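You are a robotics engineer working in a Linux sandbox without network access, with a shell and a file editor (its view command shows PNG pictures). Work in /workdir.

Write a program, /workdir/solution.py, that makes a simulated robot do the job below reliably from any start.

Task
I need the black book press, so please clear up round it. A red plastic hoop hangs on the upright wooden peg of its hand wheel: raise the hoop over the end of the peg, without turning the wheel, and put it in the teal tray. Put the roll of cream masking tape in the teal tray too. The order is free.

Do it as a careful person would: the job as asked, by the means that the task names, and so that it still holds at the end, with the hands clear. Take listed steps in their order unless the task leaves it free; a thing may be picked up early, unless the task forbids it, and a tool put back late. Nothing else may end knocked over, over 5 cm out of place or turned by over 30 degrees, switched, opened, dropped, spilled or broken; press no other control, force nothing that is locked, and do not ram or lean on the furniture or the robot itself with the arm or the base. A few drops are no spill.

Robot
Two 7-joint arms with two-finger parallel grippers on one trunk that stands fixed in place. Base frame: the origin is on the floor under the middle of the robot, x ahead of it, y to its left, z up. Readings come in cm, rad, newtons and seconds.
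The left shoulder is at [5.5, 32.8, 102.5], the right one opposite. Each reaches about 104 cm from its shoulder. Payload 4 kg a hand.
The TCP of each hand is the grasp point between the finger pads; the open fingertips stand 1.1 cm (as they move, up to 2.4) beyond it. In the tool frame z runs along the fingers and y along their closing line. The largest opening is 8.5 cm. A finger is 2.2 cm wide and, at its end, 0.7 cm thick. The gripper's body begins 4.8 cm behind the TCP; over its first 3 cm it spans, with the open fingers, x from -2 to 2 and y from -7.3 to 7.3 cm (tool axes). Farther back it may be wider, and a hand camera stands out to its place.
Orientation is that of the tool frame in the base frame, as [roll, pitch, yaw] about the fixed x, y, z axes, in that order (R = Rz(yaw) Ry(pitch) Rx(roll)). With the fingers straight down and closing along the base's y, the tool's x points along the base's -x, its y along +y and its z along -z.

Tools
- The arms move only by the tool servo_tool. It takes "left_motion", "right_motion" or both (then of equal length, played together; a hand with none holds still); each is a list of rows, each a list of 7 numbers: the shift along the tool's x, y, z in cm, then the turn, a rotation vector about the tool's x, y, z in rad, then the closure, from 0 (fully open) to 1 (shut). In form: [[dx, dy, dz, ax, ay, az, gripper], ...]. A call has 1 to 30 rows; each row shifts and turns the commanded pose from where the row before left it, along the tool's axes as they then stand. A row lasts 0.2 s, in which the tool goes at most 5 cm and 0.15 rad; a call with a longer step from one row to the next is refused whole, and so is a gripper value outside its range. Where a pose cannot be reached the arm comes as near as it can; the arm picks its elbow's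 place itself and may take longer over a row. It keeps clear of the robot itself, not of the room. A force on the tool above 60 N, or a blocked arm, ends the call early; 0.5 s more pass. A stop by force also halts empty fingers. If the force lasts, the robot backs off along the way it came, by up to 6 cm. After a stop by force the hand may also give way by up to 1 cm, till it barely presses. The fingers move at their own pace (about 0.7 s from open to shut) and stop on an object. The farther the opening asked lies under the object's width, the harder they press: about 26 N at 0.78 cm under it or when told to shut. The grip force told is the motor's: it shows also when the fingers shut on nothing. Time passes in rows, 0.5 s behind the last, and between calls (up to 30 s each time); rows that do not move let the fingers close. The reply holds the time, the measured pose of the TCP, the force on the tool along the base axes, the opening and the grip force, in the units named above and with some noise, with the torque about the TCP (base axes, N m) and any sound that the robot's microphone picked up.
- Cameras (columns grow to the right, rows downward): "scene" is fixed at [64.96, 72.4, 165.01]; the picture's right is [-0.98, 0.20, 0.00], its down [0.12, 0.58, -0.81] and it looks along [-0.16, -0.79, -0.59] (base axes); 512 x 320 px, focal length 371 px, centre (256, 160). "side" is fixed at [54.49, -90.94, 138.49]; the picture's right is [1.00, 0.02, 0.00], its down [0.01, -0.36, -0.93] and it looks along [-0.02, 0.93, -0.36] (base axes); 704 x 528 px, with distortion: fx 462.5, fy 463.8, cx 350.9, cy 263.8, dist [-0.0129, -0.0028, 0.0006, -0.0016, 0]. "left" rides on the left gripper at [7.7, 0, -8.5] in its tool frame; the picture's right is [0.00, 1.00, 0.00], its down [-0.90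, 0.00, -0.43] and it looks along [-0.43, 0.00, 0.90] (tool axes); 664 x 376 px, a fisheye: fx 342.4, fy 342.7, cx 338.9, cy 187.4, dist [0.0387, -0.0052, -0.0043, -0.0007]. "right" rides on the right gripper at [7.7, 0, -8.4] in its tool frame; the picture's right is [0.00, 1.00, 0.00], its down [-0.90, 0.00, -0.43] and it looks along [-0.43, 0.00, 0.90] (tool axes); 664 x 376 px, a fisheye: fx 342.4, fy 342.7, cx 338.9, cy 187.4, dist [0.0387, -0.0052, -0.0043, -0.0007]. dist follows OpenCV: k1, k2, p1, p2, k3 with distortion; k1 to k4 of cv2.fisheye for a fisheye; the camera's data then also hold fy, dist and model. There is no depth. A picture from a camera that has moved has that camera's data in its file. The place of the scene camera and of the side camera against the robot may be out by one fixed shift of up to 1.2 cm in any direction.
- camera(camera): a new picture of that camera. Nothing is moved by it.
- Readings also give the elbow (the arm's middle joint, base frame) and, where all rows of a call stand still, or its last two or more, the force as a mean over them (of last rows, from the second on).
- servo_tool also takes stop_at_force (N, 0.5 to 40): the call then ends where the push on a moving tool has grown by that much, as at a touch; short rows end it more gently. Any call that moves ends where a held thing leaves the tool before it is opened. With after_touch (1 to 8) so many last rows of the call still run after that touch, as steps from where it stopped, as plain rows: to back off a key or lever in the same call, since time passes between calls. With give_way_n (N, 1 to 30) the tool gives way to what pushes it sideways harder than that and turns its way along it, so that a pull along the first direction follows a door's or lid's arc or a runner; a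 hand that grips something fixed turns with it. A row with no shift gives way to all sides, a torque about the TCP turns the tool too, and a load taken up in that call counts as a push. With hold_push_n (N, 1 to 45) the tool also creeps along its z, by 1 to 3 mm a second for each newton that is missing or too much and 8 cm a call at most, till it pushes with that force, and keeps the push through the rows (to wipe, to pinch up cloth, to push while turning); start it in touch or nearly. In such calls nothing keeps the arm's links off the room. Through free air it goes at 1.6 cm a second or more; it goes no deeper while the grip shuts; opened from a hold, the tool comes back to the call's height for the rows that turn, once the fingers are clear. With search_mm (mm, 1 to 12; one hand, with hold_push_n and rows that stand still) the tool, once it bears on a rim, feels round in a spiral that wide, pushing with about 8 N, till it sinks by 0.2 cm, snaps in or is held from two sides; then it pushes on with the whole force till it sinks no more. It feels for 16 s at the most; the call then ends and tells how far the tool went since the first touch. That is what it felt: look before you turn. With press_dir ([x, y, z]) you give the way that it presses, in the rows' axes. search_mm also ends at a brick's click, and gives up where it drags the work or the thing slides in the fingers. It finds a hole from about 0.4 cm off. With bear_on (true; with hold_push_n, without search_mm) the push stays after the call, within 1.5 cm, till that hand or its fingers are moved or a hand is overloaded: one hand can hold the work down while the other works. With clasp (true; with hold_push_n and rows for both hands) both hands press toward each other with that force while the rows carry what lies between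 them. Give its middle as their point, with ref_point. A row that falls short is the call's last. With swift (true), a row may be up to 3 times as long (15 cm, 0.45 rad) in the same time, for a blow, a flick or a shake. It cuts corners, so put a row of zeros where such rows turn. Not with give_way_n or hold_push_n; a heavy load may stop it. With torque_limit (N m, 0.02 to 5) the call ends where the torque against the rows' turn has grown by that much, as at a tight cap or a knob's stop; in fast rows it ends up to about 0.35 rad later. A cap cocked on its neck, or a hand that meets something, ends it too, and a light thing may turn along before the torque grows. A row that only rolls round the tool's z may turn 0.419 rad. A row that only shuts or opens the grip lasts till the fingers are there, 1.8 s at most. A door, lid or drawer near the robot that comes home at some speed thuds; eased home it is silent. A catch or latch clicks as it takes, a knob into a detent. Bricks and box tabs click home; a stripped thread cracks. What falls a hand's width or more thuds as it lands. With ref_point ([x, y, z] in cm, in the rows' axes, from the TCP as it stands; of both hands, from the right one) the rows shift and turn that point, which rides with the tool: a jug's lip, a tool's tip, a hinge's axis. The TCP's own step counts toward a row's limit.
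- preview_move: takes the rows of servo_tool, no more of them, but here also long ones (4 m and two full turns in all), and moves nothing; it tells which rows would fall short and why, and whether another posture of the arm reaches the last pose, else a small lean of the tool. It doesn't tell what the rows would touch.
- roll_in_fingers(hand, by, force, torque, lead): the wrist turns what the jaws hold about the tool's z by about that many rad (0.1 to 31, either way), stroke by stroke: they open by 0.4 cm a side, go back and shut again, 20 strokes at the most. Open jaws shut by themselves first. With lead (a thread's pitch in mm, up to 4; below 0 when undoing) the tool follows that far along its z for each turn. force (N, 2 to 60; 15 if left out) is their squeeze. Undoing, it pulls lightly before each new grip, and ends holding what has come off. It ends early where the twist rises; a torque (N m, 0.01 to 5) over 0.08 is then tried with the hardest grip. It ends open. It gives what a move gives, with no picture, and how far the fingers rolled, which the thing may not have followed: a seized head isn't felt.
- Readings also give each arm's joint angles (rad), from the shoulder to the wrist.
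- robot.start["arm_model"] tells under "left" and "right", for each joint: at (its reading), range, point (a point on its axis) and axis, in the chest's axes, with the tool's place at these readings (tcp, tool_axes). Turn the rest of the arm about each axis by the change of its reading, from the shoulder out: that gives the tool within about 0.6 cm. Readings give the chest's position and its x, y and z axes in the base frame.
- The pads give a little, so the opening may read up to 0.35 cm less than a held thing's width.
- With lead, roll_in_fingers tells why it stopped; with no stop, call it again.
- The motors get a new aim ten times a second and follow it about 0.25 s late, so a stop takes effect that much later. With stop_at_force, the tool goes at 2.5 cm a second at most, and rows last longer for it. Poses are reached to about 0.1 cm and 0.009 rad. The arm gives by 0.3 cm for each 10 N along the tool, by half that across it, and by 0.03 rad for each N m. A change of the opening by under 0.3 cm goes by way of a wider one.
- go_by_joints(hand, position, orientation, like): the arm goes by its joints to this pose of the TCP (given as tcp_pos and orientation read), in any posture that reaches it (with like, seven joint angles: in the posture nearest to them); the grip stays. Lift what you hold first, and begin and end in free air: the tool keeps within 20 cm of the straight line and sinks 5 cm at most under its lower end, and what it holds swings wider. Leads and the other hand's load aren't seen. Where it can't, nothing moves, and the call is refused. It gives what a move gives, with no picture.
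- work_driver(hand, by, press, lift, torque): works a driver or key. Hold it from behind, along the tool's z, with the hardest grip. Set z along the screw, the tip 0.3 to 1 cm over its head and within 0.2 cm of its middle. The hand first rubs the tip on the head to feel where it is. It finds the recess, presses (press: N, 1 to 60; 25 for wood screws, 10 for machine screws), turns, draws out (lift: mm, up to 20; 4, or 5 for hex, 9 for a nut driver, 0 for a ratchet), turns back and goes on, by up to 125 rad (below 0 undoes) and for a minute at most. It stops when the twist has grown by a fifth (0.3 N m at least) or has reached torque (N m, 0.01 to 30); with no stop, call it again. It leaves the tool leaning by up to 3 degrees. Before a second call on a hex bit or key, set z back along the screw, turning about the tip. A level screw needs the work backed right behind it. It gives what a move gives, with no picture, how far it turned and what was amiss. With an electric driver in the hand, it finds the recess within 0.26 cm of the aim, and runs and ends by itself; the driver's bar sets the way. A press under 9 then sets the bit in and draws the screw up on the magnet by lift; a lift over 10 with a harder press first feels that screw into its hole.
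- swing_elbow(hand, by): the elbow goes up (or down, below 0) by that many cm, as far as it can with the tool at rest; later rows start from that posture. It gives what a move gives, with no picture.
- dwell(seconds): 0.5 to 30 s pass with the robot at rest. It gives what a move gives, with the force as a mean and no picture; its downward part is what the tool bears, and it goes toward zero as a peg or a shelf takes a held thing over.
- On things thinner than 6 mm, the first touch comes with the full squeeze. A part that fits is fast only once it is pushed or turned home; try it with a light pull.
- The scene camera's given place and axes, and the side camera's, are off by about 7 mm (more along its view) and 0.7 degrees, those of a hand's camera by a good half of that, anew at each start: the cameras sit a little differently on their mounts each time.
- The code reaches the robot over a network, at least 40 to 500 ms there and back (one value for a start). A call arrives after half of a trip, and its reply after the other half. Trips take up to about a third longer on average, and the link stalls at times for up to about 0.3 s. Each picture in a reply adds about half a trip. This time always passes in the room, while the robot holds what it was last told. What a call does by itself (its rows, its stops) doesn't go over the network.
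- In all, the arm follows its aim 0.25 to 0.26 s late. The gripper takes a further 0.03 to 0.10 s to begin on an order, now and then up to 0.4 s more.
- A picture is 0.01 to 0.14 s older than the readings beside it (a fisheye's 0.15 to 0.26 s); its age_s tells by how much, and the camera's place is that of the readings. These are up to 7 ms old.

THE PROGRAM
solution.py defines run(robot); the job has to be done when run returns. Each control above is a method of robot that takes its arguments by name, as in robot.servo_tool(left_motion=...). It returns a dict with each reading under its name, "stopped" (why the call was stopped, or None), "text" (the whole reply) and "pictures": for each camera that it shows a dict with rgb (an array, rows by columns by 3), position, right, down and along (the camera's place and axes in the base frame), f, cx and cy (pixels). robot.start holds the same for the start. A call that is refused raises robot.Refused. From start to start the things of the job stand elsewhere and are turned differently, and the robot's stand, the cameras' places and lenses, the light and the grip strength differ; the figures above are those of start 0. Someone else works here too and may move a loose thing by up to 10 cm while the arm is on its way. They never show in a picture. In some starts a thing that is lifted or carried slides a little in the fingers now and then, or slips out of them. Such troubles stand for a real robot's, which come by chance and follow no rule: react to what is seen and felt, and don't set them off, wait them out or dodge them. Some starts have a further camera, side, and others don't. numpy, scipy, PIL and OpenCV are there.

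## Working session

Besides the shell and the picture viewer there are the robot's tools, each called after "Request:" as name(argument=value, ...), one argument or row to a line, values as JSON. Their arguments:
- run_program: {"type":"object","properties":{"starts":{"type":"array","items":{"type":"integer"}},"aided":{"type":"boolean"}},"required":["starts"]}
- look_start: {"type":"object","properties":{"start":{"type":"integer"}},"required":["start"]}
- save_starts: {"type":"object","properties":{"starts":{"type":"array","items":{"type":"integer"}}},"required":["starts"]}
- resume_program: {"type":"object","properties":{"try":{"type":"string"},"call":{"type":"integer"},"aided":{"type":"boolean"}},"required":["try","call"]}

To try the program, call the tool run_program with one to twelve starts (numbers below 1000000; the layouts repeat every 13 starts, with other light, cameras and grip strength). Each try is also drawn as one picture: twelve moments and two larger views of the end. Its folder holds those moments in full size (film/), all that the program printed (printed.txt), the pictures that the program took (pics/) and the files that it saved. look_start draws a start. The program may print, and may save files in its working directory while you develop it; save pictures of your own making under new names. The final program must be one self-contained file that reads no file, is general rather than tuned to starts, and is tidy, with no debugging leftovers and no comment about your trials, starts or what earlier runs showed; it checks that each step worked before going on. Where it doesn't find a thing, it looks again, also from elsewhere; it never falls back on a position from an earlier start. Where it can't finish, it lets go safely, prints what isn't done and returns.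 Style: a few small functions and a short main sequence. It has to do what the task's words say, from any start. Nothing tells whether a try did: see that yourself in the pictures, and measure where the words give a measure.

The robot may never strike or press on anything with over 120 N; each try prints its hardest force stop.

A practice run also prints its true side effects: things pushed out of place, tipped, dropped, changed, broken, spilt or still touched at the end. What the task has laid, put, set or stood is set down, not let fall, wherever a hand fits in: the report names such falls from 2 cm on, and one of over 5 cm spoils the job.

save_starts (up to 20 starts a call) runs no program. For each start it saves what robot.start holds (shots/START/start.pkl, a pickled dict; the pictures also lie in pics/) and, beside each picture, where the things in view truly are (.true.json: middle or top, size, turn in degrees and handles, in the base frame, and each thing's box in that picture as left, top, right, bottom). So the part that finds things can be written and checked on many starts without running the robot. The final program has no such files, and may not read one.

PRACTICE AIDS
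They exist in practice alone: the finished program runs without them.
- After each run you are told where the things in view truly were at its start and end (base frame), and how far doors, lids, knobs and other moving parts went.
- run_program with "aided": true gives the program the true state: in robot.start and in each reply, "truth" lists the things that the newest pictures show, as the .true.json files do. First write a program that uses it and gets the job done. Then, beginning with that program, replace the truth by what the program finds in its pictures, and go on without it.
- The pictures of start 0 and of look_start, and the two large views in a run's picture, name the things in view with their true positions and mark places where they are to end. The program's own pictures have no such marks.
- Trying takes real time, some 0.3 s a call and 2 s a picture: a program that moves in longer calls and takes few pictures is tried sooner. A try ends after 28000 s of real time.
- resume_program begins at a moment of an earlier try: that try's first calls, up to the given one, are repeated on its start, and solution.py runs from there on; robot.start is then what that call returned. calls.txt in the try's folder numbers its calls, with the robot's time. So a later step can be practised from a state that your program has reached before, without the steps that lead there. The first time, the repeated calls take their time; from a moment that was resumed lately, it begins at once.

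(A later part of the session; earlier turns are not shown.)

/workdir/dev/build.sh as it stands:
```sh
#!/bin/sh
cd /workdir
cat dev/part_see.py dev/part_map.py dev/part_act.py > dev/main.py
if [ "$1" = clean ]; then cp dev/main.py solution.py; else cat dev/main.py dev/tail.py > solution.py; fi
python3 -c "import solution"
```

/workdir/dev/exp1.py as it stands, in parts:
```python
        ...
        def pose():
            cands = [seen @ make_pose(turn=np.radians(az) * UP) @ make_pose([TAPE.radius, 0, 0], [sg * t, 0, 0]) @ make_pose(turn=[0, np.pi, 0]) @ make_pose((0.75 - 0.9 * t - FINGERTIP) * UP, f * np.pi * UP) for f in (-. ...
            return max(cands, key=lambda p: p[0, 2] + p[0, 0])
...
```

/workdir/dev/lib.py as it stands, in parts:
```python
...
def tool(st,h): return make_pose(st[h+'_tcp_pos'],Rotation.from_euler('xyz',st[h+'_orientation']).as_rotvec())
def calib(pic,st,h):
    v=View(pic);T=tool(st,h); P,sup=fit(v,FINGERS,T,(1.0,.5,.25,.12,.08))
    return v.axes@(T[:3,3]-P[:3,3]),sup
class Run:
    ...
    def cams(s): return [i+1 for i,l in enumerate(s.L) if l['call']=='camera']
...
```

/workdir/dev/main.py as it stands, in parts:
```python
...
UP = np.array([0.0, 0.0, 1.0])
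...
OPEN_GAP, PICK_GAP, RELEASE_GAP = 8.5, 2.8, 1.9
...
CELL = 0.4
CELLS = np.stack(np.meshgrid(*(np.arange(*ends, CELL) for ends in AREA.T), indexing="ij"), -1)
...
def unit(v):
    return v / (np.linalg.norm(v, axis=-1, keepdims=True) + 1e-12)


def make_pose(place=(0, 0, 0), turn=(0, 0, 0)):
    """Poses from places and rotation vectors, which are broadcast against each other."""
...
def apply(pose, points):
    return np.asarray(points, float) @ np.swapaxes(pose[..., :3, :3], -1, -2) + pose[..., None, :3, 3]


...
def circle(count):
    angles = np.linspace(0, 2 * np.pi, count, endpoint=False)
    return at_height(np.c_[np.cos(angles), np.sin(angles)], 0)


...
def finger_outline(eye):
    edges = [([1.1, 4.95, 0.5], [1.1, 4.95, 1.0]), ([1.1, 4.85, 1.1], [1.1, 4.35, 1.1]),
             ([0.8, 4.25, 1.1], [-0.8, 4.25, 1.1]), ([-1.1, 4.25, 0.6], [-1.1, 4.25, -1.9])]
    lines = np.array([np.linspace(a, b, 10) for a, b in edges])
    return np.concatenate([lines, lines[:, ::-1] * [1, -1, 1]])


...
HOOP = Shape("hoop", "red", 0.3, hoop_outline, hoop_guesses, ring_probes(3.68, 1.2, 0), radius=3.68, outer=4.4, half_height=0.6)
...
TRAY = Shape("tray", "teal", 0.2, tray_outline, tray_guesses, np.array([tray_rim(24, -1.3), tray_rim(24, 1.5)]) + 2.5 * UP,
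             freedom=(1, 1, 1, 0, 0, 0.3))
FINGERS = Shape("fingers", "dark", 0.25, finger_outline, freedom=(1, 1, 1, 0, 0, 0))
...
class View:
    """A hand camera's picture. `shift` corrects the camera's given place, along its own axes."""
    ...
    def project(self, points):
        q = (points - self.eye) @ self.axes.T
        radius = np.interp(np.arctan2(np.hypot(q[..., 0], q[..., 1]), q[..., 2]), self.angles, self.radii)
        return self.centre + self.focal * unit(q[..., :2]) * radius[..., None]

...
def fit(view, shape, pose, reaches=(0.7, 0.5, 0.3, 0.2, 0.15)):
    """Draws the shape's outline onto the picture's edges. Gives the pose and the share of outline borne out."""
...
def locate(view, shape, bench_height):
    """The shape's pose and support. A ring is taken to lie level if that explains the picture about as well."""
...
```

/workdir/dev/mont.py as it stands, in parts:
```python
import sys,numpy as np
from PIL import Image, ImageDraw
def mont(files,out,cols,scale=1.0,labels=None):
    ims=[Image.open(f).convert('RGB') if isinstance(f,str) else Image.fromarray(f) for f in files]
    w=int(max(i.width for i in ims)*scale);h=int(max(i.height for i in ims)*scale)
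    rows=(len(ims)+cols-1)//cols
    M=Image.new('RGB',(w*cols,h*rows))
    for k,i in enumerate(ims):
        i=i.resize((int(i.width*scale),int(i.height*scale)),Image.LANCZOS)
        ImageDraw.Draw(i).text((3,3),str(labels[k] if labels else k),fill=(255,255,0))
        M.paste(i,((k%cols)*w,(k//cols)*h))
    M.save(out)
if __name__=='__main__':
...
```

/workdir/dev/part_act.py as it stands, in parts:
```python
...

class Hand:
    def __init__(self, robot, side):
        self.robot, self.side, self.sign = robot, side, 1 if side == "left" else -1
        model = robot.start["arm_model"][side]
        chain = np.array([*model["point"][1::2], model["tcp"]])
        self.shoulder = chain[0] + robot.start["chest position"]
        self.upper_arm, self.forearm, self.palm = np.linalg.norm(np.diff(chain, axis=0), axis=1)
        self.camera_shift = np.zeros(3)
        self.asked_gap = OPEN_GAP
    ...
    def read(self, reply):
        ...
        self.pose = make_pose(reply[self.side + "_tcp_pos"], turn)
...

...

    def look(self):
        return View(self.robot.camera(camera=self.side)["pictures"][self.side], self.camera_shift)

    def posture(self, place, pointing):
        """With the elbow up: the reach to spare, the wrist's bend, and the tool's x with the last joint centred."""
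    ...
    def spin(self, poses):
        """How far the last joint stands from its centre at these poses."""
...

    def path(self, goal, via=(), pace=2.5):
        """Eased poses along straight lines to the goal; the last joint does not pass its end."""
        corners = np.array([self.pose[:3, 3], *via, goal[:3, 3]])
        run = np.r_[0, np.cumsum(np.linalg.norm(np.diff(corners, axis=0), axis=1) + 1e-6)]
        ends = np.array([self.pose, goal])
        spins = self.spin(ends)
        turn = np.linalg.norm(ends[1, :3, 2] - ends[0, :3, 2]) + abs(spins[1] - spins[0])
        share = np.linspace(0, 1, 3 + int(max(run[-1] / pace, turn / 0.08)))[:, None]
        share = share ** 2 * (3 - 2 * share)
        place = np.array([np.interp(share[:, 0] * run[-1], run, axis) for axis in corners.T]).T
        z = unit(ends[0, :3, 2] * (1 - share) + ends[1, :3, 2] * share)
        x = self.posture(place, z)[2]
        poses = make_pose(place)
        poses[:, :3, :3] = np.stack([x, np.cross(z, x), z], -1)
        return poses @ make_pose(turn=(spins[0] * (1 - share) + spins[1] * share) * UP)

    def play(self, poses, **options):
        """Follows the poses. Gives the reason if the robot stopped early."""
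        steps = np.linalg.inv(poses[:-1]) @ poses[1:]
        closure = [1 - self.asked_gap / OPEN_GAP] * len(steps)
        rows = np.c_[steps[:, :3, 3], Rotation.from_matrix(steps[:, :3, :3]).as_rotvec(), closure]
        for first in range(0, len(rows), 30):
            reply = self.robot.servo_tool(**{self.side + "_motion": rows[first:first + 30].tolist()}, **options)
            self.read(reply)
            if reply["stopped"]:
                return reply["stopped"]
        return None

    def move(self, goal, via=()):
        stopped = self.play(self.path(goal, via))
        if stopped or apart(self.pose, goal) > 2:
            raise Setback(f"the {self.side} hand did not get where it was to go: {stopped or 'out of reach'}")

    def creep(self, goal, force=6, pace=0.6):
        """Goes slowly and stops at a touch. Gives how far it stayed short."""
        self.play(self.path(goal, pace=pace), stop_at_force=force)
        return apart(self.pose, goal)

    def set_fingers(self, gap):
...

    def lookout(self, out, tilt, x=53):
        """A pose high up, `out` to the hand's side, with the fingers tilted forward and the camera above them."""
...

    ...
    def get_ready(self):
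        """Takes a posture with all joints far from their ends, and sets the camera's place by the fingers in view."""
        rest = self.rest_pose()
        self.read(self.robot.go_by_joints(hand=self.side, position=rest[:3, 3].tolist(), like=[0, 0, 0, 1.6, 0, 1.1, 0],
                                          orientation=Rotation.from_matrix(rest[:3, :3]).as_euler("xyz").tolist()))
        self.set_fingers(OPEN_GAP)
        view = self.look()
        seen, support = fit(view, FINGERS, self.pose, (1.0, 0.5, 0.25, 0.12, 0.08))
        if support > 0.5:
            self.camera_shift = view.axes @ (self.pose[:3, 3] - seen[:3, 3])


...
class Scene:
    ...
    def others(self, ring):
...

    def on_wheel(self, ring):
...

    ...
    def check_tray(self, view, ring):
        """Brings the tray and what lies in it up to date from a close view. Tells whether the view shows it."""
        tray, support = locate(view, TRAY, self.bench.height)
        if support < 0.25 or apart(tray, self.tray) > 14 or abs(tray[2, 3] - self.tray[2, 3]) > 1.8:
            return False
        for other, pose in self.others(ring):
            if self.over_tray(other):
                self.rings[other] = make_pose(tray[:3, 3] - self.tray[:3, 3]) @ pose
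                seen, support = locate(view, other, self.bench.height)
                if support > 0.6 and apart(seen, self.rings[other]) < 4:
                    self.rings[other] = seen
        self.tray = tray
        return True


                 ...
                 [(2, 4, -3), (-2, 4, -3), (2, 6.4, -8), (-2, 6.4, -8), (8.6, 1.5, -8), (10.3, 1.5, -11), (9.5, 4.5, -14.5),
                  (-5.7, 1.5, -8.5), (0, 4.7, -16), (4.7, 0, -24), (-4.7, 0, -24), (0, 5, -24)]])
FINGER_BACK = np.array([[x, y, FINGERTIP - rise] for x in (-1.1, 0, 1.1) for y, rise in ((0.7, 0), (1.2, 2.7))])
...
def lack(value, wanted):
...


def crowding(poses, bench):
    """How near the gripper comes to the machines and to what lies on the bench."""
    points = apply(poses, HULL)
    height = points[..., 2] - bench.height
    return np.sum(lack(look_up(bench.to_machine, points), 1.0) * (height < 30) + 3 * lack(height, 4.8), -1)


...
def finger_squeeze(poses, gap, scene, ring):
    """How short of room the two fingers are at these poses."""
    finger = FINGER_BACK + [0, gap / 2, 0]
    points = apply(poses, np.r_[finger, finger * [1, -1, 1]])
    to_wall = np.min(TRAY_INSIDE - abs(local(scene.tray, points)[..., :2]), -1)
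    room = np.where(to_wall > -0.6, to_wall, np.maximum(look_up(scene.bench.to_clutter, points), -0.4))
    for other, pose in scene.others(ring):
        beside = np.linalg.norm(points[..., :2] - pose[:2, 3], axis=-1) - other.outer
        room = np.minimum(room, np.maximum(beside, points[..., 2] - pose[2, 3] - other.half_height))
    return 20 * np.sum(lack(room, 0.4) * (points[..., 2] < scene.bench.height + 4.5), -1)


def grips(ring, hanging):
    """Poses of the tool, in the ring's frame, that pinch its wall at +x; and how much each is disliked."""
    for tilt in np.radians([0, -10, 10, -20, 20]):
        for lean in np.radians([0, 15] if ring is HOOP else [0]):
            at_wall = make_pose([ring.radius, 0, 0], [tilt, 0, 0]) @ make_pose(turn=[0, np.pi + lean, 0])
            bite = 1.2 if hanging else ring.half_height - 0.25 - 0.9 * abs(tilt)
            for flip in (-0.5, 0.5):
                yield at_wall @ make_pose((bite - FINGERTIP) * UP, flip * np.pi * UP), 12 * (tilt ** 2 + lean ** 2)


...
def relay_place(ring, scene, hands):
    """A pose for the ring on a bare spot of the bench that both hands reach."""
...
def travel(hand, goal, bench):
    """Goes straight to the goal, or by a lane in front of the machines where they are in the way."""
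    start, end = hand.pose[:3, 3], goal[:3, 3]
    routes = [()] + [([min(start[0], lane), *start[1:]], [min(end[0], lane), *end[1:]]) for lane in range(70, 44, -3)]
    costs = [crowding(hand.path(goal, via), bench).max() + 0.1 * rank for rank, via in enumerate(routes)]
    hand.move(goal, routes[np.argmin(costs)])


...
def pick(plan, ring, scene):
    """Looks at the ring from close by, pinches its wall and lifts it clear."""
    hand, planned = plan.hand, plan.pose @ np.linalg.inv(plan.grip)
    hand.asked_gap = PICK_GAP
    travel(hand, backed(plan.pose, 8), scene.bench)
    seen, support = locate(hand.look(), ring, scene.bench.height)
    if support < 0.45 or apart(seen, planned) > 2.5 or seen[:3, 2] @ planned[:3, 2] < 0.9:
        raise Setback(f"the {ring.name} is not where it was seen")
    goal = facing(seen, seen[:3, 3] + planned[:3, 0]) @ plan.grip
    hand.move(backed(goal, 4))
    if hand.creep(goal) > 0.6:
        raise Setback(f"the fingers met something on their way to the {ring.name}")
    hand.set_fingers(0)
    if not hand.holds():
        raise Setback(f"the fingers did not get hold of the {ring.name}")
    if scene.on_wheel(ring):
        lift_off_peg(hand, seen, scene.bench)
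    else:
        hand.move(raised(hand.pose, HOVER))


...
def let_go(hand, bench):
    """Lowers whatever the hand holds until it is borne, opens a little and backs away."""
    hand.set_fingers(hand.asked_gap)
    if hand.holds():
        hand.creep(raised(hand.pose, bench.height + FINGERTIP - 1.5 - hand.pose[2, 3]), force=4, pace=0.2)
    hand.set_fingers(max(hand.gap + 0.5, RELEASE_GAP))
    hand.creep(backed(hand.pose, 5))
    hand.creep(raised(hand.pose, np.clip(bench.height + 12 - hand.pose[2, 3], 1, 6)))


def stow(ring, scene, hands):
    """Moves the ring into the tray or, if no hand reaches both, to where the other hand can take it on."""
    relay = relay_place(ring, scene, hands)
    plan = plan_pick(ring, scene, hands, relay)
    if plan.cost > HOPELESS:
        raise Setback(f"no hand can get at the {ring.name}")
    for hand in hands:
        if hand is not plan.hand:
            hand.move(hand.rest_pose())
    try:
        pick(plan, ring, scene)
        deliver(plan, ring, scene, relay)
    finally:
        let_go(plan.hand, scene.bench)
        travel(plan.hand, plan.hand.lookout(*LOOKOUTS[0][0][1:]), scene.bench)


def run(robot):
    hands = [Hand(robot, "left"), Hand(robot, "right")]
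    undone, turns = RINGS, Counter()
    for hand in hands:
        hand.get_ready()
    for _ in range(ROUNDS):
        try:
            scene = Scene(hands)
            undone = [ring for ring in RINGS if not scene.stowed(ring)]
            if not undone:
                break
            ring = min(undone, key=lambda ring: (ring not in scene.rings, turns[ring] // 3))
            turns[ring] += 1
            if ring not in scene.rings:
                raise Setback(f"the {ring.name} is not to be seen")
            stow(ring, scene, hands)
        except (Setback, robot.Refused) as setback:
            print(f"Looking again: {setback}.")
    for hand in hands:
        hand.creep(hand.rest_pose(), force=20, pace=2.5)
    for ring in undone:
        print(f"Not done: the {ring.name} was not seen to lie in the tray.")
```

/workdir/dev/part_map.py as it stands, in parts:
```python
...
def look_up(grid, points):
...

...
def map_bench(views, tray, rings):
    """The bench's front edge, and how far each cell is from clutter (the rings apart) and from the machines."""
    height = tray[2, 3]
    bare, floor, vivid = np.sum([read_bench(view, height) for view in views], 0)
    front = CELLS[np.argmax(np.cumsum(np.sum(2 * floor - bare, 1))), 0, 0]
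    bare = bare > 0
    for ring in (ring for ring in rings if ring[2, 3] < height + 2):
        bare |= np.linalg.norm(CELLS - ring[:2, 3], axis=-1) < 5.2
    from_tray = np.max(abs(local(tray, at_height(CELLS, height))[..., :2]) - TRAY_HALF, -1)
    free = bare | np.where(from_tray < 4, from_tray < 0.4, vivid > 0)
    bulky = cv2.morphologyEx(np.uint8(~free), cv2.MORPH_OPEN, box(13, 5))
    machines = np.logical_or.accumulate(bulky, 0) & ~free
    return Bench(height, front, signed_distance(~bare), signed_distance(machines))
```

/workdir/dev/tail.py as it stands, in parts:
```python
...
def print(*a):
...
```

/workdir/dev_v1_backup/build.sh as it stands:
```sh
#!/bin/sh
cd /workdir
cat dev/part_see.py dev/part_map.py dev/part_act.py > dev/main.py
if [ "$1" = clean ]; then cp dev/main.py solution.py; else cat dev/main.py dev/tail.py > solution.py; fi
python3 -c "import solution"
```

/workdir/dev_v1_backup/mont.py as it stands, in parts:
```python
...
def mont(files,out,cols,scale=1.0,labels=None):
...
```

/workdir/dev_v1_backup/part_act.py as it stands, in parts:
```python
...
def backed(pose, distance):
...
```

View /workdir/dev/m1.png

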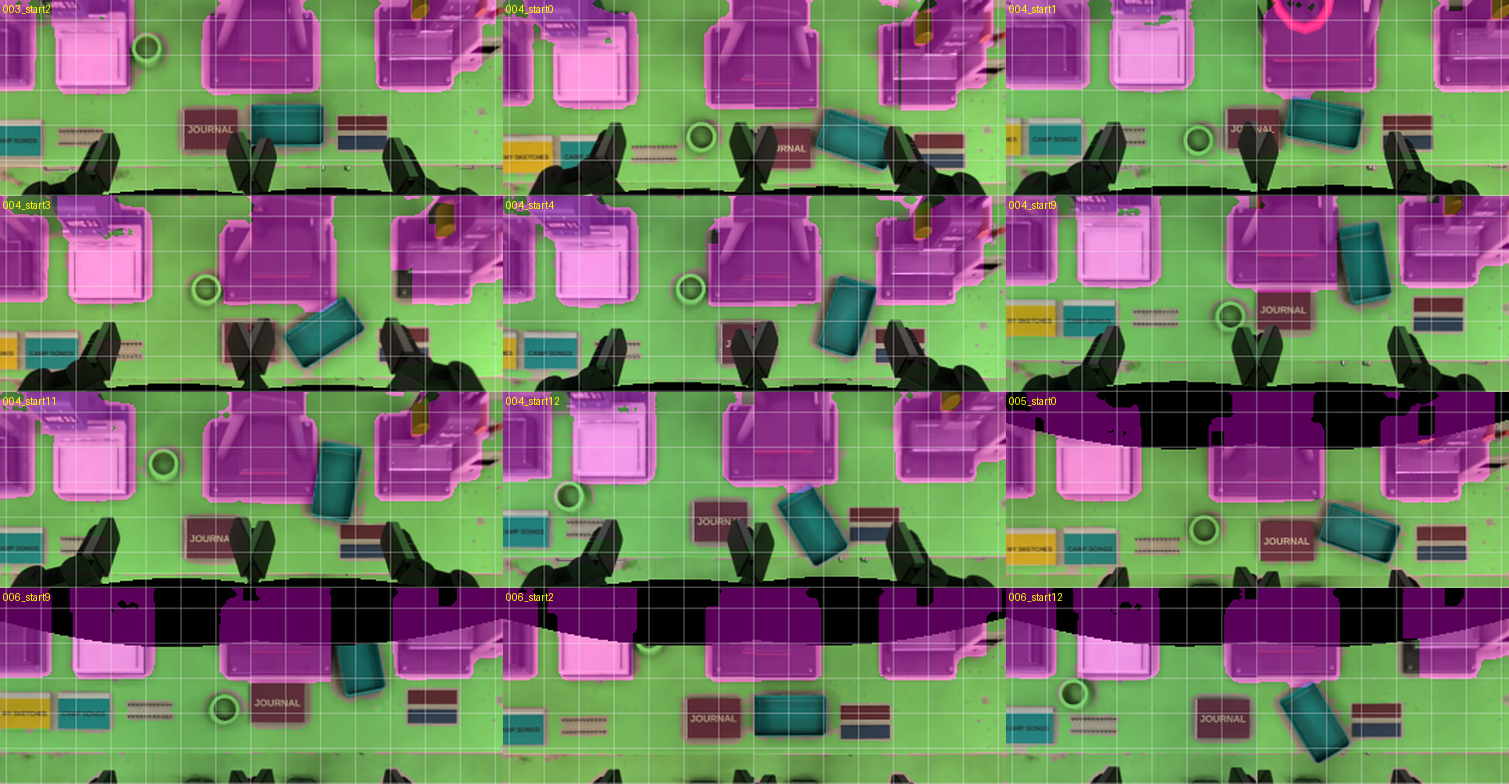

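```bash
cd /workdir && cat > dev/t14.py <<'E'
from lib import *
ims=[]
for n in ('006_start12','006_start9','006_start2'):
    R=Run(n)
    for c,h in ((3,'left'),(6,'right')):
        l=R.L[c-1]; p=l['pictures'][h]; v=View(p); T=tool(l['state'],h)
        P,sup=fit(v,FINGERS,T,(1.0,.5,.25,.12,.08))
        al=[calib(R.L[k-1]['pictures'][h],R.L[k-1]['state'],h) for k in R.cams()[:10] if h in R.L[k-1]['pictures']]
        print(n,h,[f'{a} {s:.2f}' for a,s in al])
        im=cv2.resize(p['rgb'],None,fx=3,fy=3,interpolation=cv2.INTER_CUBIC); im=np.uint8(255*(im/255)**.6)
        for q in v.project(apply(P,finger_outline(0).reshape(-1,3))): cv2.circle(im,tuple(np.int32(np.round((q+.5)*3-.5))),1,(255,0,0),-1)
        ims.append(im[690:1050,400:1650])
mont(ims[:4],'dev/m1.png',1)
E
python3 dev/t14.py
```

```text
006_start12 left ['[ 0.27 -0.17 -0.08] 0.65', '[ 0.24 -0.13 -0.13] 0.41', '[ 0.3  -0.14 -0.09] 0.70', '[ 0.27 -0.11 -0.18] 0.56', '[ 0.28 -0.14 -0.13] 0.75']
006_start12 right ['[-0.14 -0.26  0.62] 0.62', '[ 0.1  -0.12  1.13] 0.75', '[ 0.1  -0.14  1.18] 0.69', '[ 0.1  -0.12  1.14] 0.70', '[ 0.11 -0.15  1.18] 0.69']
006_start9 left ['[ 0.15 -0.39  0.46] 0.61', '[ 0.18 -0.41  0.43] 0.81', '[ 0.18 -0.38  0.42] 0.81', '[ 0.14 -0.35  0.47] 0.78', '[ 0.17 -0.36  0.45] 0.80']
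006_start9 right ['[-0.19 -0.37  0.05] 0.66', '[-0.22 -0.37  0.05] 0.61', '[-0.22 -0.42  0.06] 0.79', '[-0.18 -0.34  0.08] 0.57', '[-0.21 -0.37  0.08] 0.79']
006_start2 left ['[-0.01 -0.37  0.31] 0.60', '[-0.03 -0.37  0.34] 0.75', '[-0.04 -0.41  0.3 ] 0.71', '[-0.05 -0.35  0.4 ] 0.74']
006_start2 right ['[-0.42 -0.44  0.27] 0.51', '[-0.4  -0.61  0.48] 0.55', '[-0.41 -0.64  0.48] 0.78', '[ 0.21  0.07 -0.02] 0.20', '[0.53 0.59 0.87] 0.09', '[-0.4  -0.6   0.51] 0.55']
```

View /workdir/dev/m1.png

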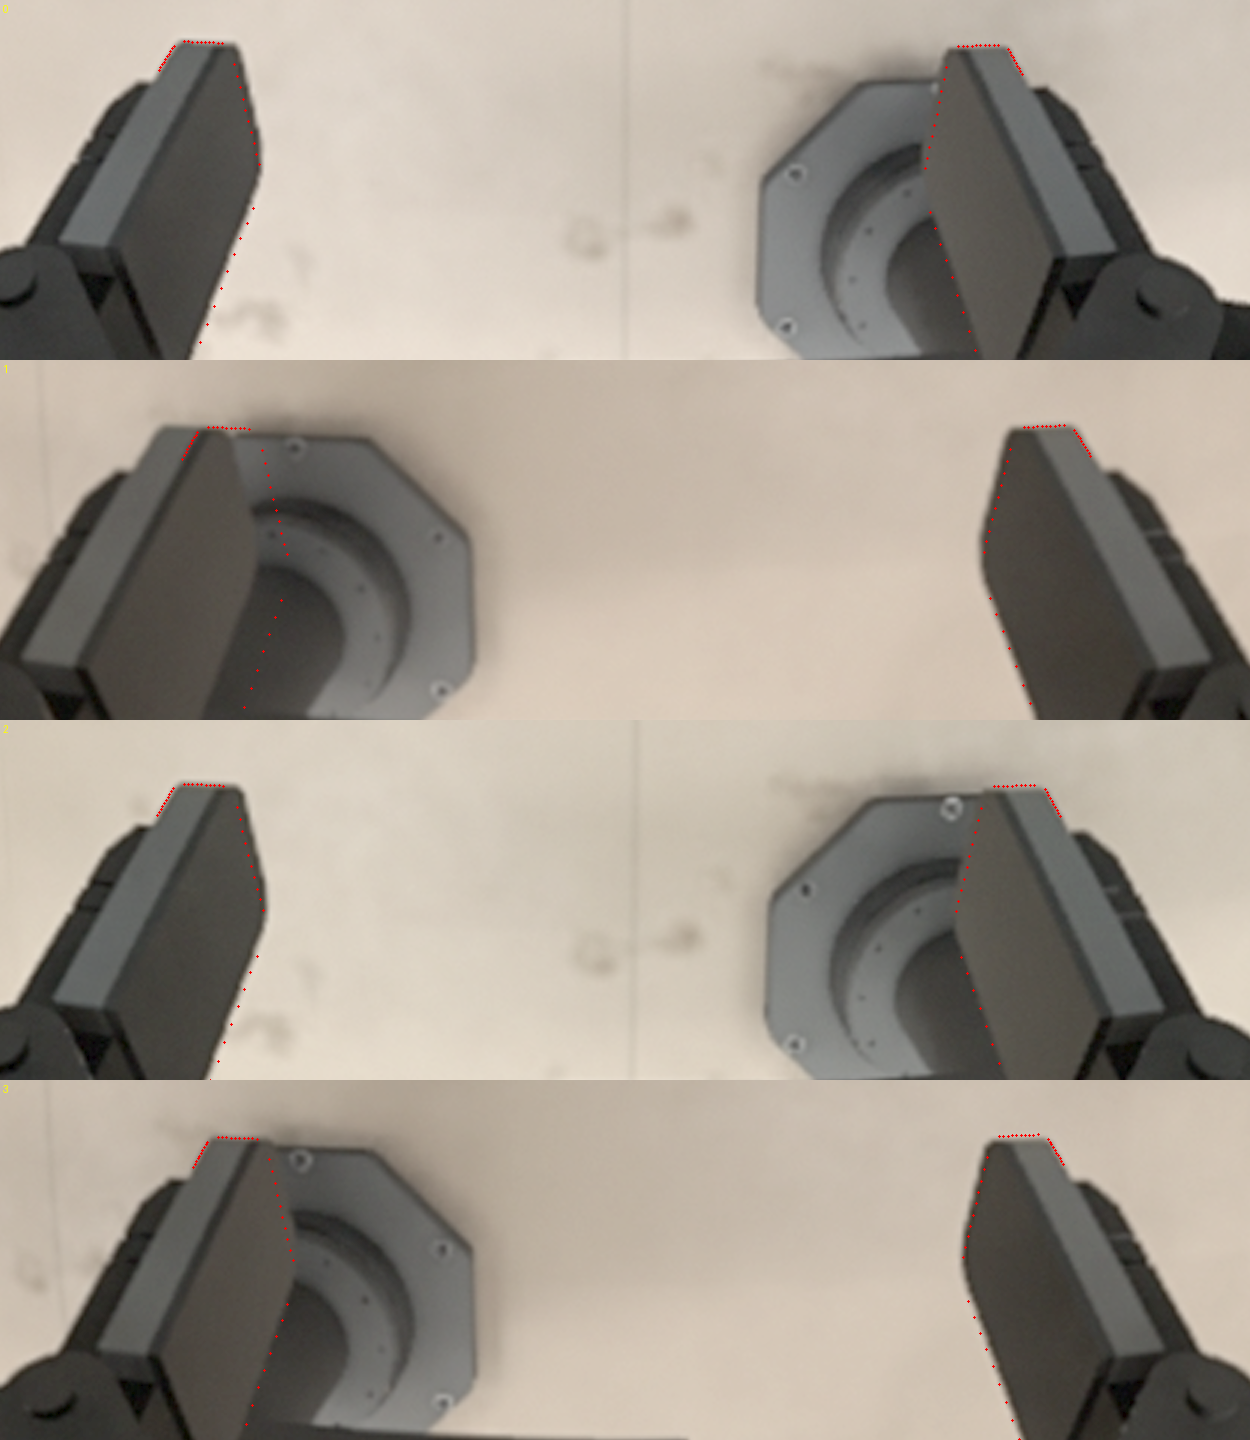

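```bash
cd /workdir && python3 - <<'E'
s=open('dev/part_act.py').read()
def rep(a,b):
    global s
    assert s.count(a)==1,(s.count(a),a)
    s=s.replace(a,b)
rep('''    def look(self):
        return View(self.robot.camera(camera=self.side)["pictures"][self.side], self.camera_shift)
''','''    def picture(self):
        return self.robot.camera(camera=self.side)["pictures"][self.side]

    def look(self):
        return View(self.picture(), self.camera_shift)
''')
rep(s[s.index('    def path(self'):s.index('    def play(self')],'''    def route(self, goal, via, shares):
        """The poses at these shares of the way to the goal; the last joint does not pass its end."""
        corners = np.array([self.pose[:3, 3], *via, goal[:3, 3]])
        run = np.r_[0, np.cumsum(np.linalg.norm(np.diff(corners, axis=0), axis=1) + 1e-6)]
        poses = make_pose(np.array([np.interp(shares * run[-1], run, axis) for axis in corners.T]).T)
        weights = np.c_[1 - shares, shares]
        z = unit(weights @ [self.pose[:3, 2], goal[:3, 2]])
        x = self.posture(poses[:, :3, 3], z)[2]
        poses[:, :3, :3] = np.stack([x, np.cross(z, x), z], -1)
        return poses @ make_pose(turn=np.outer(weights @ self.spin(np.array([self.pose, goal])), UP))

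    def path(self, goal, via=(), pace=4.2):
        """The route in steps of at most `pace`, easing in and out."""
        shares = np.linspace(0, 1, 400)
        steps = steps_between(self.route(goal, via, shares))
        rows = np.maximum(np.linalg.norm(steps[:, :3], axis=1) / pace, np.linalg.norm(steps[:, 3:], axis=1) / 0.12)
        rows = np.r_[0, np.cumsum(rows + 1e-9)]
        time = np.linspace(0, 1, 3 + int(1.5 * rows[-1]))
        return self.route(goal, via, np.interp(time ** 2 * (3 - 2 * time) * rows[-1], rows, shares))

''')
rep('''        steps = np.linalg.inv(poses[:-1]) @ poses[1:]
        closure = [1 - self.asked_gap / OPEN_GAP] * len(steps)
        rows = np.c_[steps[:, :3, 3], Rotation.from_matrix(steps[:, :3, :3]).as_rotvec(), closure]
''','''        rows = np.c_[steps_between(poses), [1 - self.asked_gap / OPEN_GAP] * (len(poses) - 1)]
''')
rep('''    def move(self, goal, via=()):
        stopped = self.play(self.path(goal, via))''','''    def move(self, goal, via=(), **options):
        stopped = self.play(self.path(goal, via), **options)''')
rep("def creep(self, goal, force=6, pace=0.6)","def creep(self, goal, force=5, pace=0.6)")
rep('''        self.set_fingers(OPEN_GAP)
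        view = self.look()
''','''        pictures = []
        for tilt in (0.6, 0.8, 1.0):
            self.move(self.lookout(42, tilt, x=45))
            pictures.append(self.picture())
        view = View({**pictures[-1], "rgb": np.max([picture["rgb"] for picture in pictures], 0)})
''')
rep('''class Hand:''','''def steps_between(poses):
    steps = np.linalg.inv(poses[:-1]) @ poses[1:]
    return np.c_[steps[:, :3, 3], Rotation.from_matrix(steps[:, :3, :3]).as_rotvec()]


class Hand:''')
rep('''        tray, support = locate(view, TRAY, self.bench.height)
        if support''','''        tray, support = max(fit(view, TRAY, self.tray), locate(view, TRAY, self.bench.height), key=lambda found: found[1])
        if support''')
rep('''(0, 4.7, -16), (4.7, 0, -24), (-4.7, 0, -24), (0, 5, -24)]])''','''(0, 4.7, -16), (3.5, 3.5, -20), (-3.5, 3.5, -20), (4.7, 0, -25), (-4.7, 0, -25), (0, 5.5, -25)]])''')
rep("(height < 30)","(height < 33)")
rep('''    costs = [crowding(hand.path(goal, via), bench).max() + 0.1 * rank for rank, via in enumerate(routes)]
    hand.move(goal, routes[np.argmin(costs)])''','''    shares = np.linspace(0, 1, 80)
    costs = np.array([crowding(hand.route(goal, via, shares), bench, margin=3).sum() for via in routes])
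    via = routes[np.argmin(costs + np.arange(len(routes)))]
    tight = crowding(hand.route(goal, via, shares), bench).max() > 1
    hand.move(goal, via, **({"stop_at_force": 8} if tight else {}))''')
rep('''"""Goes straight to the goal, or by a lane in front of the machines where they are in the way."""''','''"""Goes straight to the goal, or by a lane in front of the machines; where room is tight, it feels its way."""''')
rep("def crowding(poses, bench):","def crowding(poses, bench, margin=1.0):")
rep("lack(look_up(bench.to_machine, points), 1.0)","lack(look_up(bench.to_machine, points), margin)")
rep('''    for tilt in np.radians([0, -10, 10, -20, 20]):
        for lean in np.radians([0, 15] if ring is HOOP else [0]):
            at_wall = make_pose([ring.radius, 0, 0], [tilt, 0, 0]) @ make_pose(turn=[0, np.pi + lean, 0])
            bite = 1.2 if hanging else ring.half_height - 0.25 - 0.9 * abs(tilt)
''','''    for tilt in np.radians([0, -10, 10, -20, 20, -32, 32]):
        for lean in np.radians([0, 15] if hanging else [0]):
            at_wall = make_pose([ring.radius, 0, 0], [tilt, 0, 0]) @ make_pose(turn=[0, np.pi + lean, 0])
            bite = 1.3 if hanging else (ring.half_height - 1.1 * abs(np.sin(tilt))) / np.cos(tilt)
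''')
rep('''    hand.move(backed(goal, 4))
    if hand.creep(goal) > 0.6:
''','''    hand.move(backed(goal, 4))
    if hand.creep(backed(goal, -0.15), force=4) > 0.75:
''')
rep('''    relay = relay_place(ring, scene, hands)
    plan''','''    for other, pose in scene.others(ring):
        if scene.on_wheel(other):
            to_other = np.linalg.norm(CELLS - pose[:2, 3], axis=-1) - other.outer
            np.minimum(scene.bench.to_machine, to_other, out=scene.bench.to_machine)
    relay = relay_place(ring, scene, hands)
    plan''')
rep("force=4, pace=0.2)","force=4, pace=0.25)")
rep("force=20, pace=2.5)","force=20, pace=4)")
open('dev/part_act.py','w').write(s)
s=open('dev/part_map.py').read()
rep('''    bare = bare > 0
''','''    patches, _ = ndimage.label(bare)
    bare = (patches > 0) & (np.bincount(patches.ravel())[patches] * CELL ** 2 > 80)
''')
open('dev/part_map.py','w').write(s)
E
dev/build.sh; python3 dev/t11.py
cat > dev/t14.py <<'E'
from lib import *
for n in ('006_start12','006_start9','006_start2','005_start0'):
    R=Run(n)
    for h in ('left','right'):
        ls=[R.L[k-1] for k in R.cams()[:6] if h in R.L[k-1]['pictures']]
        p=dict(ls[-1]['pictures'][h],rgb=np.max([l['pictures'][h]['rgb'] for l in ls],0))
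        print(n,h,calib(p,ls[-1]['state'],h))
E
python3 dev/t14.py
```

```text
003_start2 front -1.5 missed [-1.26  0.4   1.2 ] overreach 2.2
004_start0 front -1.3 missed [-0.8 -0.4  0.4] overreach 26.0
004_start1 front -1.5 missed [-1.2  -1.44  0.57] overreach 3.4
004_start3 front -1.3 missed [-1.2 -0.4  0.4] overreach 3.2
004_start4 front -1.3 missed [-0.8   0.4   0.57] overreach 2.0
004_start9 front -1.1 missed [ 0.4  -0.57 -0.4 ] overreach 2.6
004_start11 front -0.9 missed [-0.4  0.4  0.4] overreach 26.0
004_start12 front -1.5 missed [-1.13 -0.57 -0.4 ] overreach 3.8
005_start0 front -1.3 missed [-0.8  -0.57  0.57] overreach 1.6
006_start9 front -1.1 missed [-0.4 -0.8  0.4] overreach 2.2
006_start2 front -1.5 missed [-1.13  0.4   1.2 ] overreach 1.8
006_start12 front -1.1 missed [-1.13 -0.4  -0.4 ] overreach 3.4
006_start12 left (array([ 0.3 , -0.13, -0.06]), np.float64(0.75))
006_start12 right (array([ 0.11, -0.13,  1.21]), np.float64(0.775))
006_start9 left (array([ 0.18, -0.38,  0.44]), np.float64(0.8375))
006_start9 right (array([-0.21, -0.41,  0.06]), np.float64(0.7875))
006_start2 left (array([-0.05, -0.4 ,  0.33]), np.float64(0.725))
006_start2 right (array([-0.4 , -0.64,  0.49]), np.float64(0.775))
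005_start0 left (array([-0.18,  0.15, -0.7 ]), np.float64(0.85))
005_start0 right (array([-0.07,  0.01, -0.03]), np.float64(0.75))
```

```bash
cd /workdir && python3 - <<'E'
s=open('dev/part_map.py').read()
s=s.replace("np.uint8(~free), cv2.MORPH_OPEN","np.uint8(~free & (CELLS[..., 0] > front + 8)), cv2.MORPH_OPEN")
open('dev/part_map.py','w').write(s)
E
dev/build.sh; python3 dev/t11.py | awk '{print $NF}' | xargs
```

```text
2.2 1.6 3.4 3.2 2.0 2.6 2.0 3.8 1.6 2.2 1.8 3.4
```

Request:
run_program(
  starts=[9,24,17,19],
  aided=true,
)

```text
start 9: the program ran to its end; ended at 179 s after 79 calls; force stops 0; side effects: none; picture: runs/009_start9/film.png
truly, at the start (base frame, cm): plastic hoop middle [74.6, -8.0, 111.2], turned 90.0 degrees; finished tray top [78.5, -30.3, 86.4], turned -169.0 degrees; masking tape roll middle [64.6, 8.1, 87.0], turned -20.0 degrees; binding wire middle [62.8, 29.0, 86.5], turned -90.0 degrees; binding wire middle [66.3, 29.0, 86.5], turned -90.0 degrees; song page block middle [64.3, 48.0, 86.2], turned -90.0 degrees; leather bookmark middle [62.8, -52.0, 86.1], turned -90.0 degrees; leather bookmark middle [68.3, -52.0, 86.1], turned -90.0 degrees
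truly, at the end (base frame, cm): plastic hoop middle [83.2, -29.1, 87.0], turned 132.0 degrees; finished tray top [78.2, -30.6, 86.4], turned -169.0 degrees; masking tape roll middle [73.7, -31.6, 87.4], turned -18.0 degrees; song page block middle [64.3, 48.0, 86.2], turned -90.0 degrees; leather bookmark middle [62.8, -52.0, 86.1], turned -90.0 degrees; binding wire middle [62.8, 29.0, 86.5], turned -90.0 degrees; binding wire middle [66.3, 29.0, 86.5], turned -90.0 degrees; leather bookmark middle [68.3, -52.0, 86.1], turned -90.0 degrees; hot foil stamper lever middle [87.4, -52.0, 116.9], turned to -0.0 degrees (shut 0.0, open 70.0)
truly, parts that move: hot foil stamper lever turns from 0 (shut) to 70 (open) degrees: -0 at the start, -0 to -0 on the way, -0 at the end; wire closer lever turns from 0 (shut) to 60 (open) degrees: -0 at the start, -0 to -0 on the way, -0 at the end; book press crank wheel turns from 0 (shut) to 1080 (open) degrees: 0 at the start, 0 to 0 on the way, 0 at the end; book press platen slides from 0 (shut) to 59 (open) mm: 0 at the start, 0 to 0 on the way, 0 at the end; book press rubber pad slides from 0 (shut) to 12 (open) mm: -0 at the start, -0 to -0 on the way, -0 at the end; hot foil stamper ram slides from 0 (shut) to 34 (open) mm: 0 at the start, 0 to 0 on the way, 0 at the end; wire closer ram slides from 0 (shut) to 32 (open) mm: 0 at the start, 0 to 0 on the way, 0 at the end; card stock cupboard door turns from 0 (shut) to 110 (open) degrees: 0 at the start, 0 to 0 on the way, 0 at the end

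start 24: the program ran to its end; ended at 278 s after 103 calls; force stops 0; side effects: none; picture: runs/009_start24/film.png
truly, at the start (base frame, cm): plastic hoop middle [69.6, -3.0, 111.2], turned 90.0 degrees; finished tray top [72.3, -24.6, 86.4], turned -10.0 degrees; masking tape roll middle [77.8, 25.0, 87.0], turned 6.0 degrees; leather bookmark middle [53.8, -32.9, 86.1], turned -90.0 degrees; binding wire middle [53.8, 48.1, 86.5], turned -90.0 degrees; leather bookmark middle [59.3, -32.9, 86.1], turned -90.0 degrees; binding wire middle [57.3, 48.1, 86.5], turned -90.0 degrees; glued journal middle [57.3, 11.1, 86.7], turned -90.0 degrees; finished tray middle [72.3, -24.6, 87.7], turned -10.0 degrees
truly, at the end (base frame, cm): plastic hoop middle [67.6, -23.6, 87.0], turned -113.0 degrees; finished tray top [72.4, -24.6, 86.4], turned -10.0 degrees; masking tape roll middle [76.8, -25.5, 87.4], turned -38.0 degrees; binding wire middle [53.8, 48.1, 86.5], turned -90.0 degrees; leather bookmark middle [53.8, -32.9, 86.1], turned -90.0 degrees; binding wire middle [57.3, 48.1, 86.5], turned -90.0 degrees; leather bookmark middle [59.3, -32.9, 86.1], turned -90.0 degrees; hot foil stamper lever middle [82.4, -47.0, 116.9], turned to -0.0 degrees (shut 0.0, open 70.0); wire closer lever middle [85.1, 45.0, 114.8], turned to -0.0 degrees (shut 0.0, open 60.0); hot foil stamper ram middle [79.3, -47.0, 95.3], slid to 0.0 (shut 0.0, open 3.4); song page block middle [55.3, 67.1, 86.2], turned -90.0 degrees; wire closer ram middle [82.3, 45.0, 95.9], slid to 0.0 (shut 0.0, open 3.2)
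truly, parts that move: wire closer lever turns from 0 (shut) to 60 (open) degrees: -0 at the start, -0 to -0 on the way, -0 at the end; wire closer ram slides from 0 (shut) to 32 (open) mm: 0 at the start, 0 to 0 on the way, 0 at the end; hot foil stamper lever turns from 0 (shut) to 70 (open) degrees: -0 at the start, -0 to -0 on the way, -0 at the end; hot foil stamper ram slides from 0 (shut) to 34 (open) mm: 0 at the start, 0 to 0 on the way, 0 at the end; book press crank wheel turns from 0 (shut) to 1080 (open) degrees: 0 at the start, 0 to 0 on the way, 0 at the end; book press platen slides from 0 (shut) to 59 (open) mm: 0 at the start, 0 to 0 on the way, 0 at the end; book press rubber pad slides from 0 (shut) to 12 (open) mm: -0 at the start, -0 to -0 on the way, -0 at the end

start 17: the program ran to its end; ended at 256 s after 118 calls; force stops 0; side effects: none; picture: runs/009_start17/film.png
truly, at the start (base frame, cm): plastic hoop middle [69.6, -3.0, 111.2], turned 90.0 degrees; finished tray top [63.9, -26.8, 86.4], turned -17.0 degrees; masking tape roll middle [72.4, 18.0, 87.0], turned 46.0 degrees; binding wire middle [53.8, 38.7, 86.5], turned -90.0 degrees; leather bookmark middle [53.8, -42.3, 86.1], turned -90.0 degrees; binding wire middle [57.3, 38.7, 86.5], turned -90.0 degrees; leather bookmark middle [59.3, -42.3, 86.1], turned -90.0 degrees; finished tray middle [63.9, -26.8, 87.7], turned -17.0 degrees; song page block middle [55.3, 57.7, 86.2], turned -90.0 degrees
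truly, at the end (base frame, cm): plastic hoop middle [68.3, -28.2, 87.0], turned 95.0 degrees; finished tray top [63.9, -26.8, 86.4], turned -18.0 degrees; masking tape roll middle [59.6, -25.5, 87.4], turned -131.0 degrees; binding wire middle [53.8, 38.7, 86.5], turned -90.0 degrees; leather bookmark middle [53.8, -42.3, 86.1], turned -90.0 degrees; binding wire middle [57.3, 38.7, 86.5], turned -90.0 degrees; leather bookmark middle [59.3, -42.3, 86.1], turned -90.0 degrees; hot foil stamper lever middle [82.4, -47.0, 116.9], turned to -0.0 degrees (shut 0.0, open 70.0); song page block middle [55.3, 57.7, 86.2], turned -90.0 degrees; wire closer lever middle [85.1, 45.0, 114.8], turned to -0.0 degrees (shut 0.0, open 60.0); finished tray middle [63.9, -26.8, 87.7], turned -18.0 degrees; hot foil stamper ram middle [79.3, -47.0, 95.3], slid to 0.0 (shut 0.0, open 3.4); wire closer ram middle [82.3, 45.0, 95.9], slid to 0.0 (shut 0.0, open 3.2)
truly, parts that move: wire closer lever turns from 0 (shut) to 60 (open) degrees: -0 at the start, -0 to -0 on the way, -0 at the end; wire closer ram slides from 0 (shut) to 32 (open) mm: 0 at the start, 0 to 0 on the way, 0 at the end; hot foil stamper lever turns from 0 (shut) to 70 (open) degrees: -0 at the start, -0 to -0 on the way, -0 at the end; hot foil stamper ram slides from 0 (shut) to 34 (open) mm: 0 at the start, 0 to 0 on the way, 0 at the end; book press crank wheel turns from 0 (shut) to 1080 (open) degrees: 0 at the start, 0 to 0 on the way, 0 at the end; book press platen slides from 0 (shut) to 59 (open) mm: 0 at the start, 0 to 0 on the way, 0 at the end; book press rubber pad slides from 0 (shut) to 12 (open) mm: -0 at the start, -0 to -0 on the way, -0 at the end; hot foil stamper power switch turns from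 -25 (shut) to 25 (open) degrees: -25 at the start, -25 to -25 on the way, -25 at the end
[61] Looking again: the fingers did not get hold of the tape roll.
[82] Looking again: the left hand did not get where it was to go: stopped in row 11 (left hand): the held thing left the tool; the commanded pose is now the measured one.

start 19: the program ran to its end; ended at 196 s after 77 calls; force stops 0; side effects: none; picture: runs/009_start19/film.png
truly, at the start (base frame, cm): plastic hoop middle [69.6, -3.0, 111.2], turned 90.0 degrees; finished tray top [59.6, -28.7, 86.4], turned -51.0 degrees; masking tape roll middle [76.1, 25.6, 87.0], turned 160.0 degrees; binding wire middle [53.8, 29.1, 86.5], turned -90.0 degrees; binding wire middle [57.3, 29.1, 86.5], turned -90.0 degrees; finished tray middle [59.6, -28.7, 87.7], turned -51.0 degrees; song page block middle [55.3, 48.1, 86.2], turned -90.0 degrees; leather bookmark middle [53.8, -51.9, 86.1], turned -90.0 degrees; leather bookmark middle [59.3, -51.9, 86.1], turned -90.0 degrees; glued journal middle [57.3, -7.9, 86.7], turned -90.0 degrees
truly, at the end (base frame, cm): plastic hoop middle [62.5, -32.1, 87.0], turned 24.0 degrees; finished tray top [59.6, -28.7, 86.4], turned -51.0 degrees; masking tape roll middle [56.6, -25.2, 87.4], turned 108.0 degrees; song page block middle [55.3, 48.1, 86.2], turned -90.0 degrees; leather bookmark middle [53.8, -51.9, 86.1], turned -90.0 degrees; binding wire middle [53.8, 29.1, 86.5], turned -90.0 degrees; hot foil stamper lever middle [82.4, -47.0, 116.9], turned to -0.0 degrees (shut 0.0, open 70.0); binding wire middle [57.3, 29.1, 86.5], turned -90.0 degrees; leather bookmark middle [59.3, -51.9, 86.1], turned -90.0 degrees; finished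 tray middle [59.6, -28.7, 87.7], turned -51.0 degrees; wire closer lever middle [85.1, 45.0, 114.8], turned to -0.0 degrees (shut 0.0, open 60.0); sketch page block middle [55.3, 65.1, 86.2], turned -90.0 degrees; hot foil stamper ram middle [79.3, -47.0, 95.3], slid to 0.0 (shut 0.0, open 3.4); wire closer ram middle [82.3, 45.0, 95.9], slid to 0.0 (shut 0.0, open 3.2)
truly, parts that move: wire closer lever turns from 0 (shut) to 60 (open) degrees: -0 at the start, -0 to -0 on the way, -0 at the end; wire closer ram slides from 0 (shut) to 32 (open) mm: 0 at the start, 0 to 0 on the way, 0 at the end; hot foil stamper lever turns from 0 (shut) to 70 (open) degrees: -0 at the start, -0 to -0 on the way, -0 at the end; hot foil stamper ram slides from 0 (shut) to 34 (open) mm: 0 at the start, 0 to 0 on the way, 0 at the end; book press crank wheel turns from 0 (shut) to 1080 (open) degrees: 0 at the start, 0 to 0 on the way, 0 at the end; book press platen slides from 0 (shut) to 59 (open) mm: 0 at the start, 0 to 0 on the way, 0 at the end; book press rubber pad slides from 0 (shut) to 12 (open) mm: -0 at the start, -0 to -0 on the way, -0 at the end; hot foil stamper power switch turns from -25 (shut) to 25 (open) degrees: -25 at the start, -25 to -25 on the way, -25 at the end
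```

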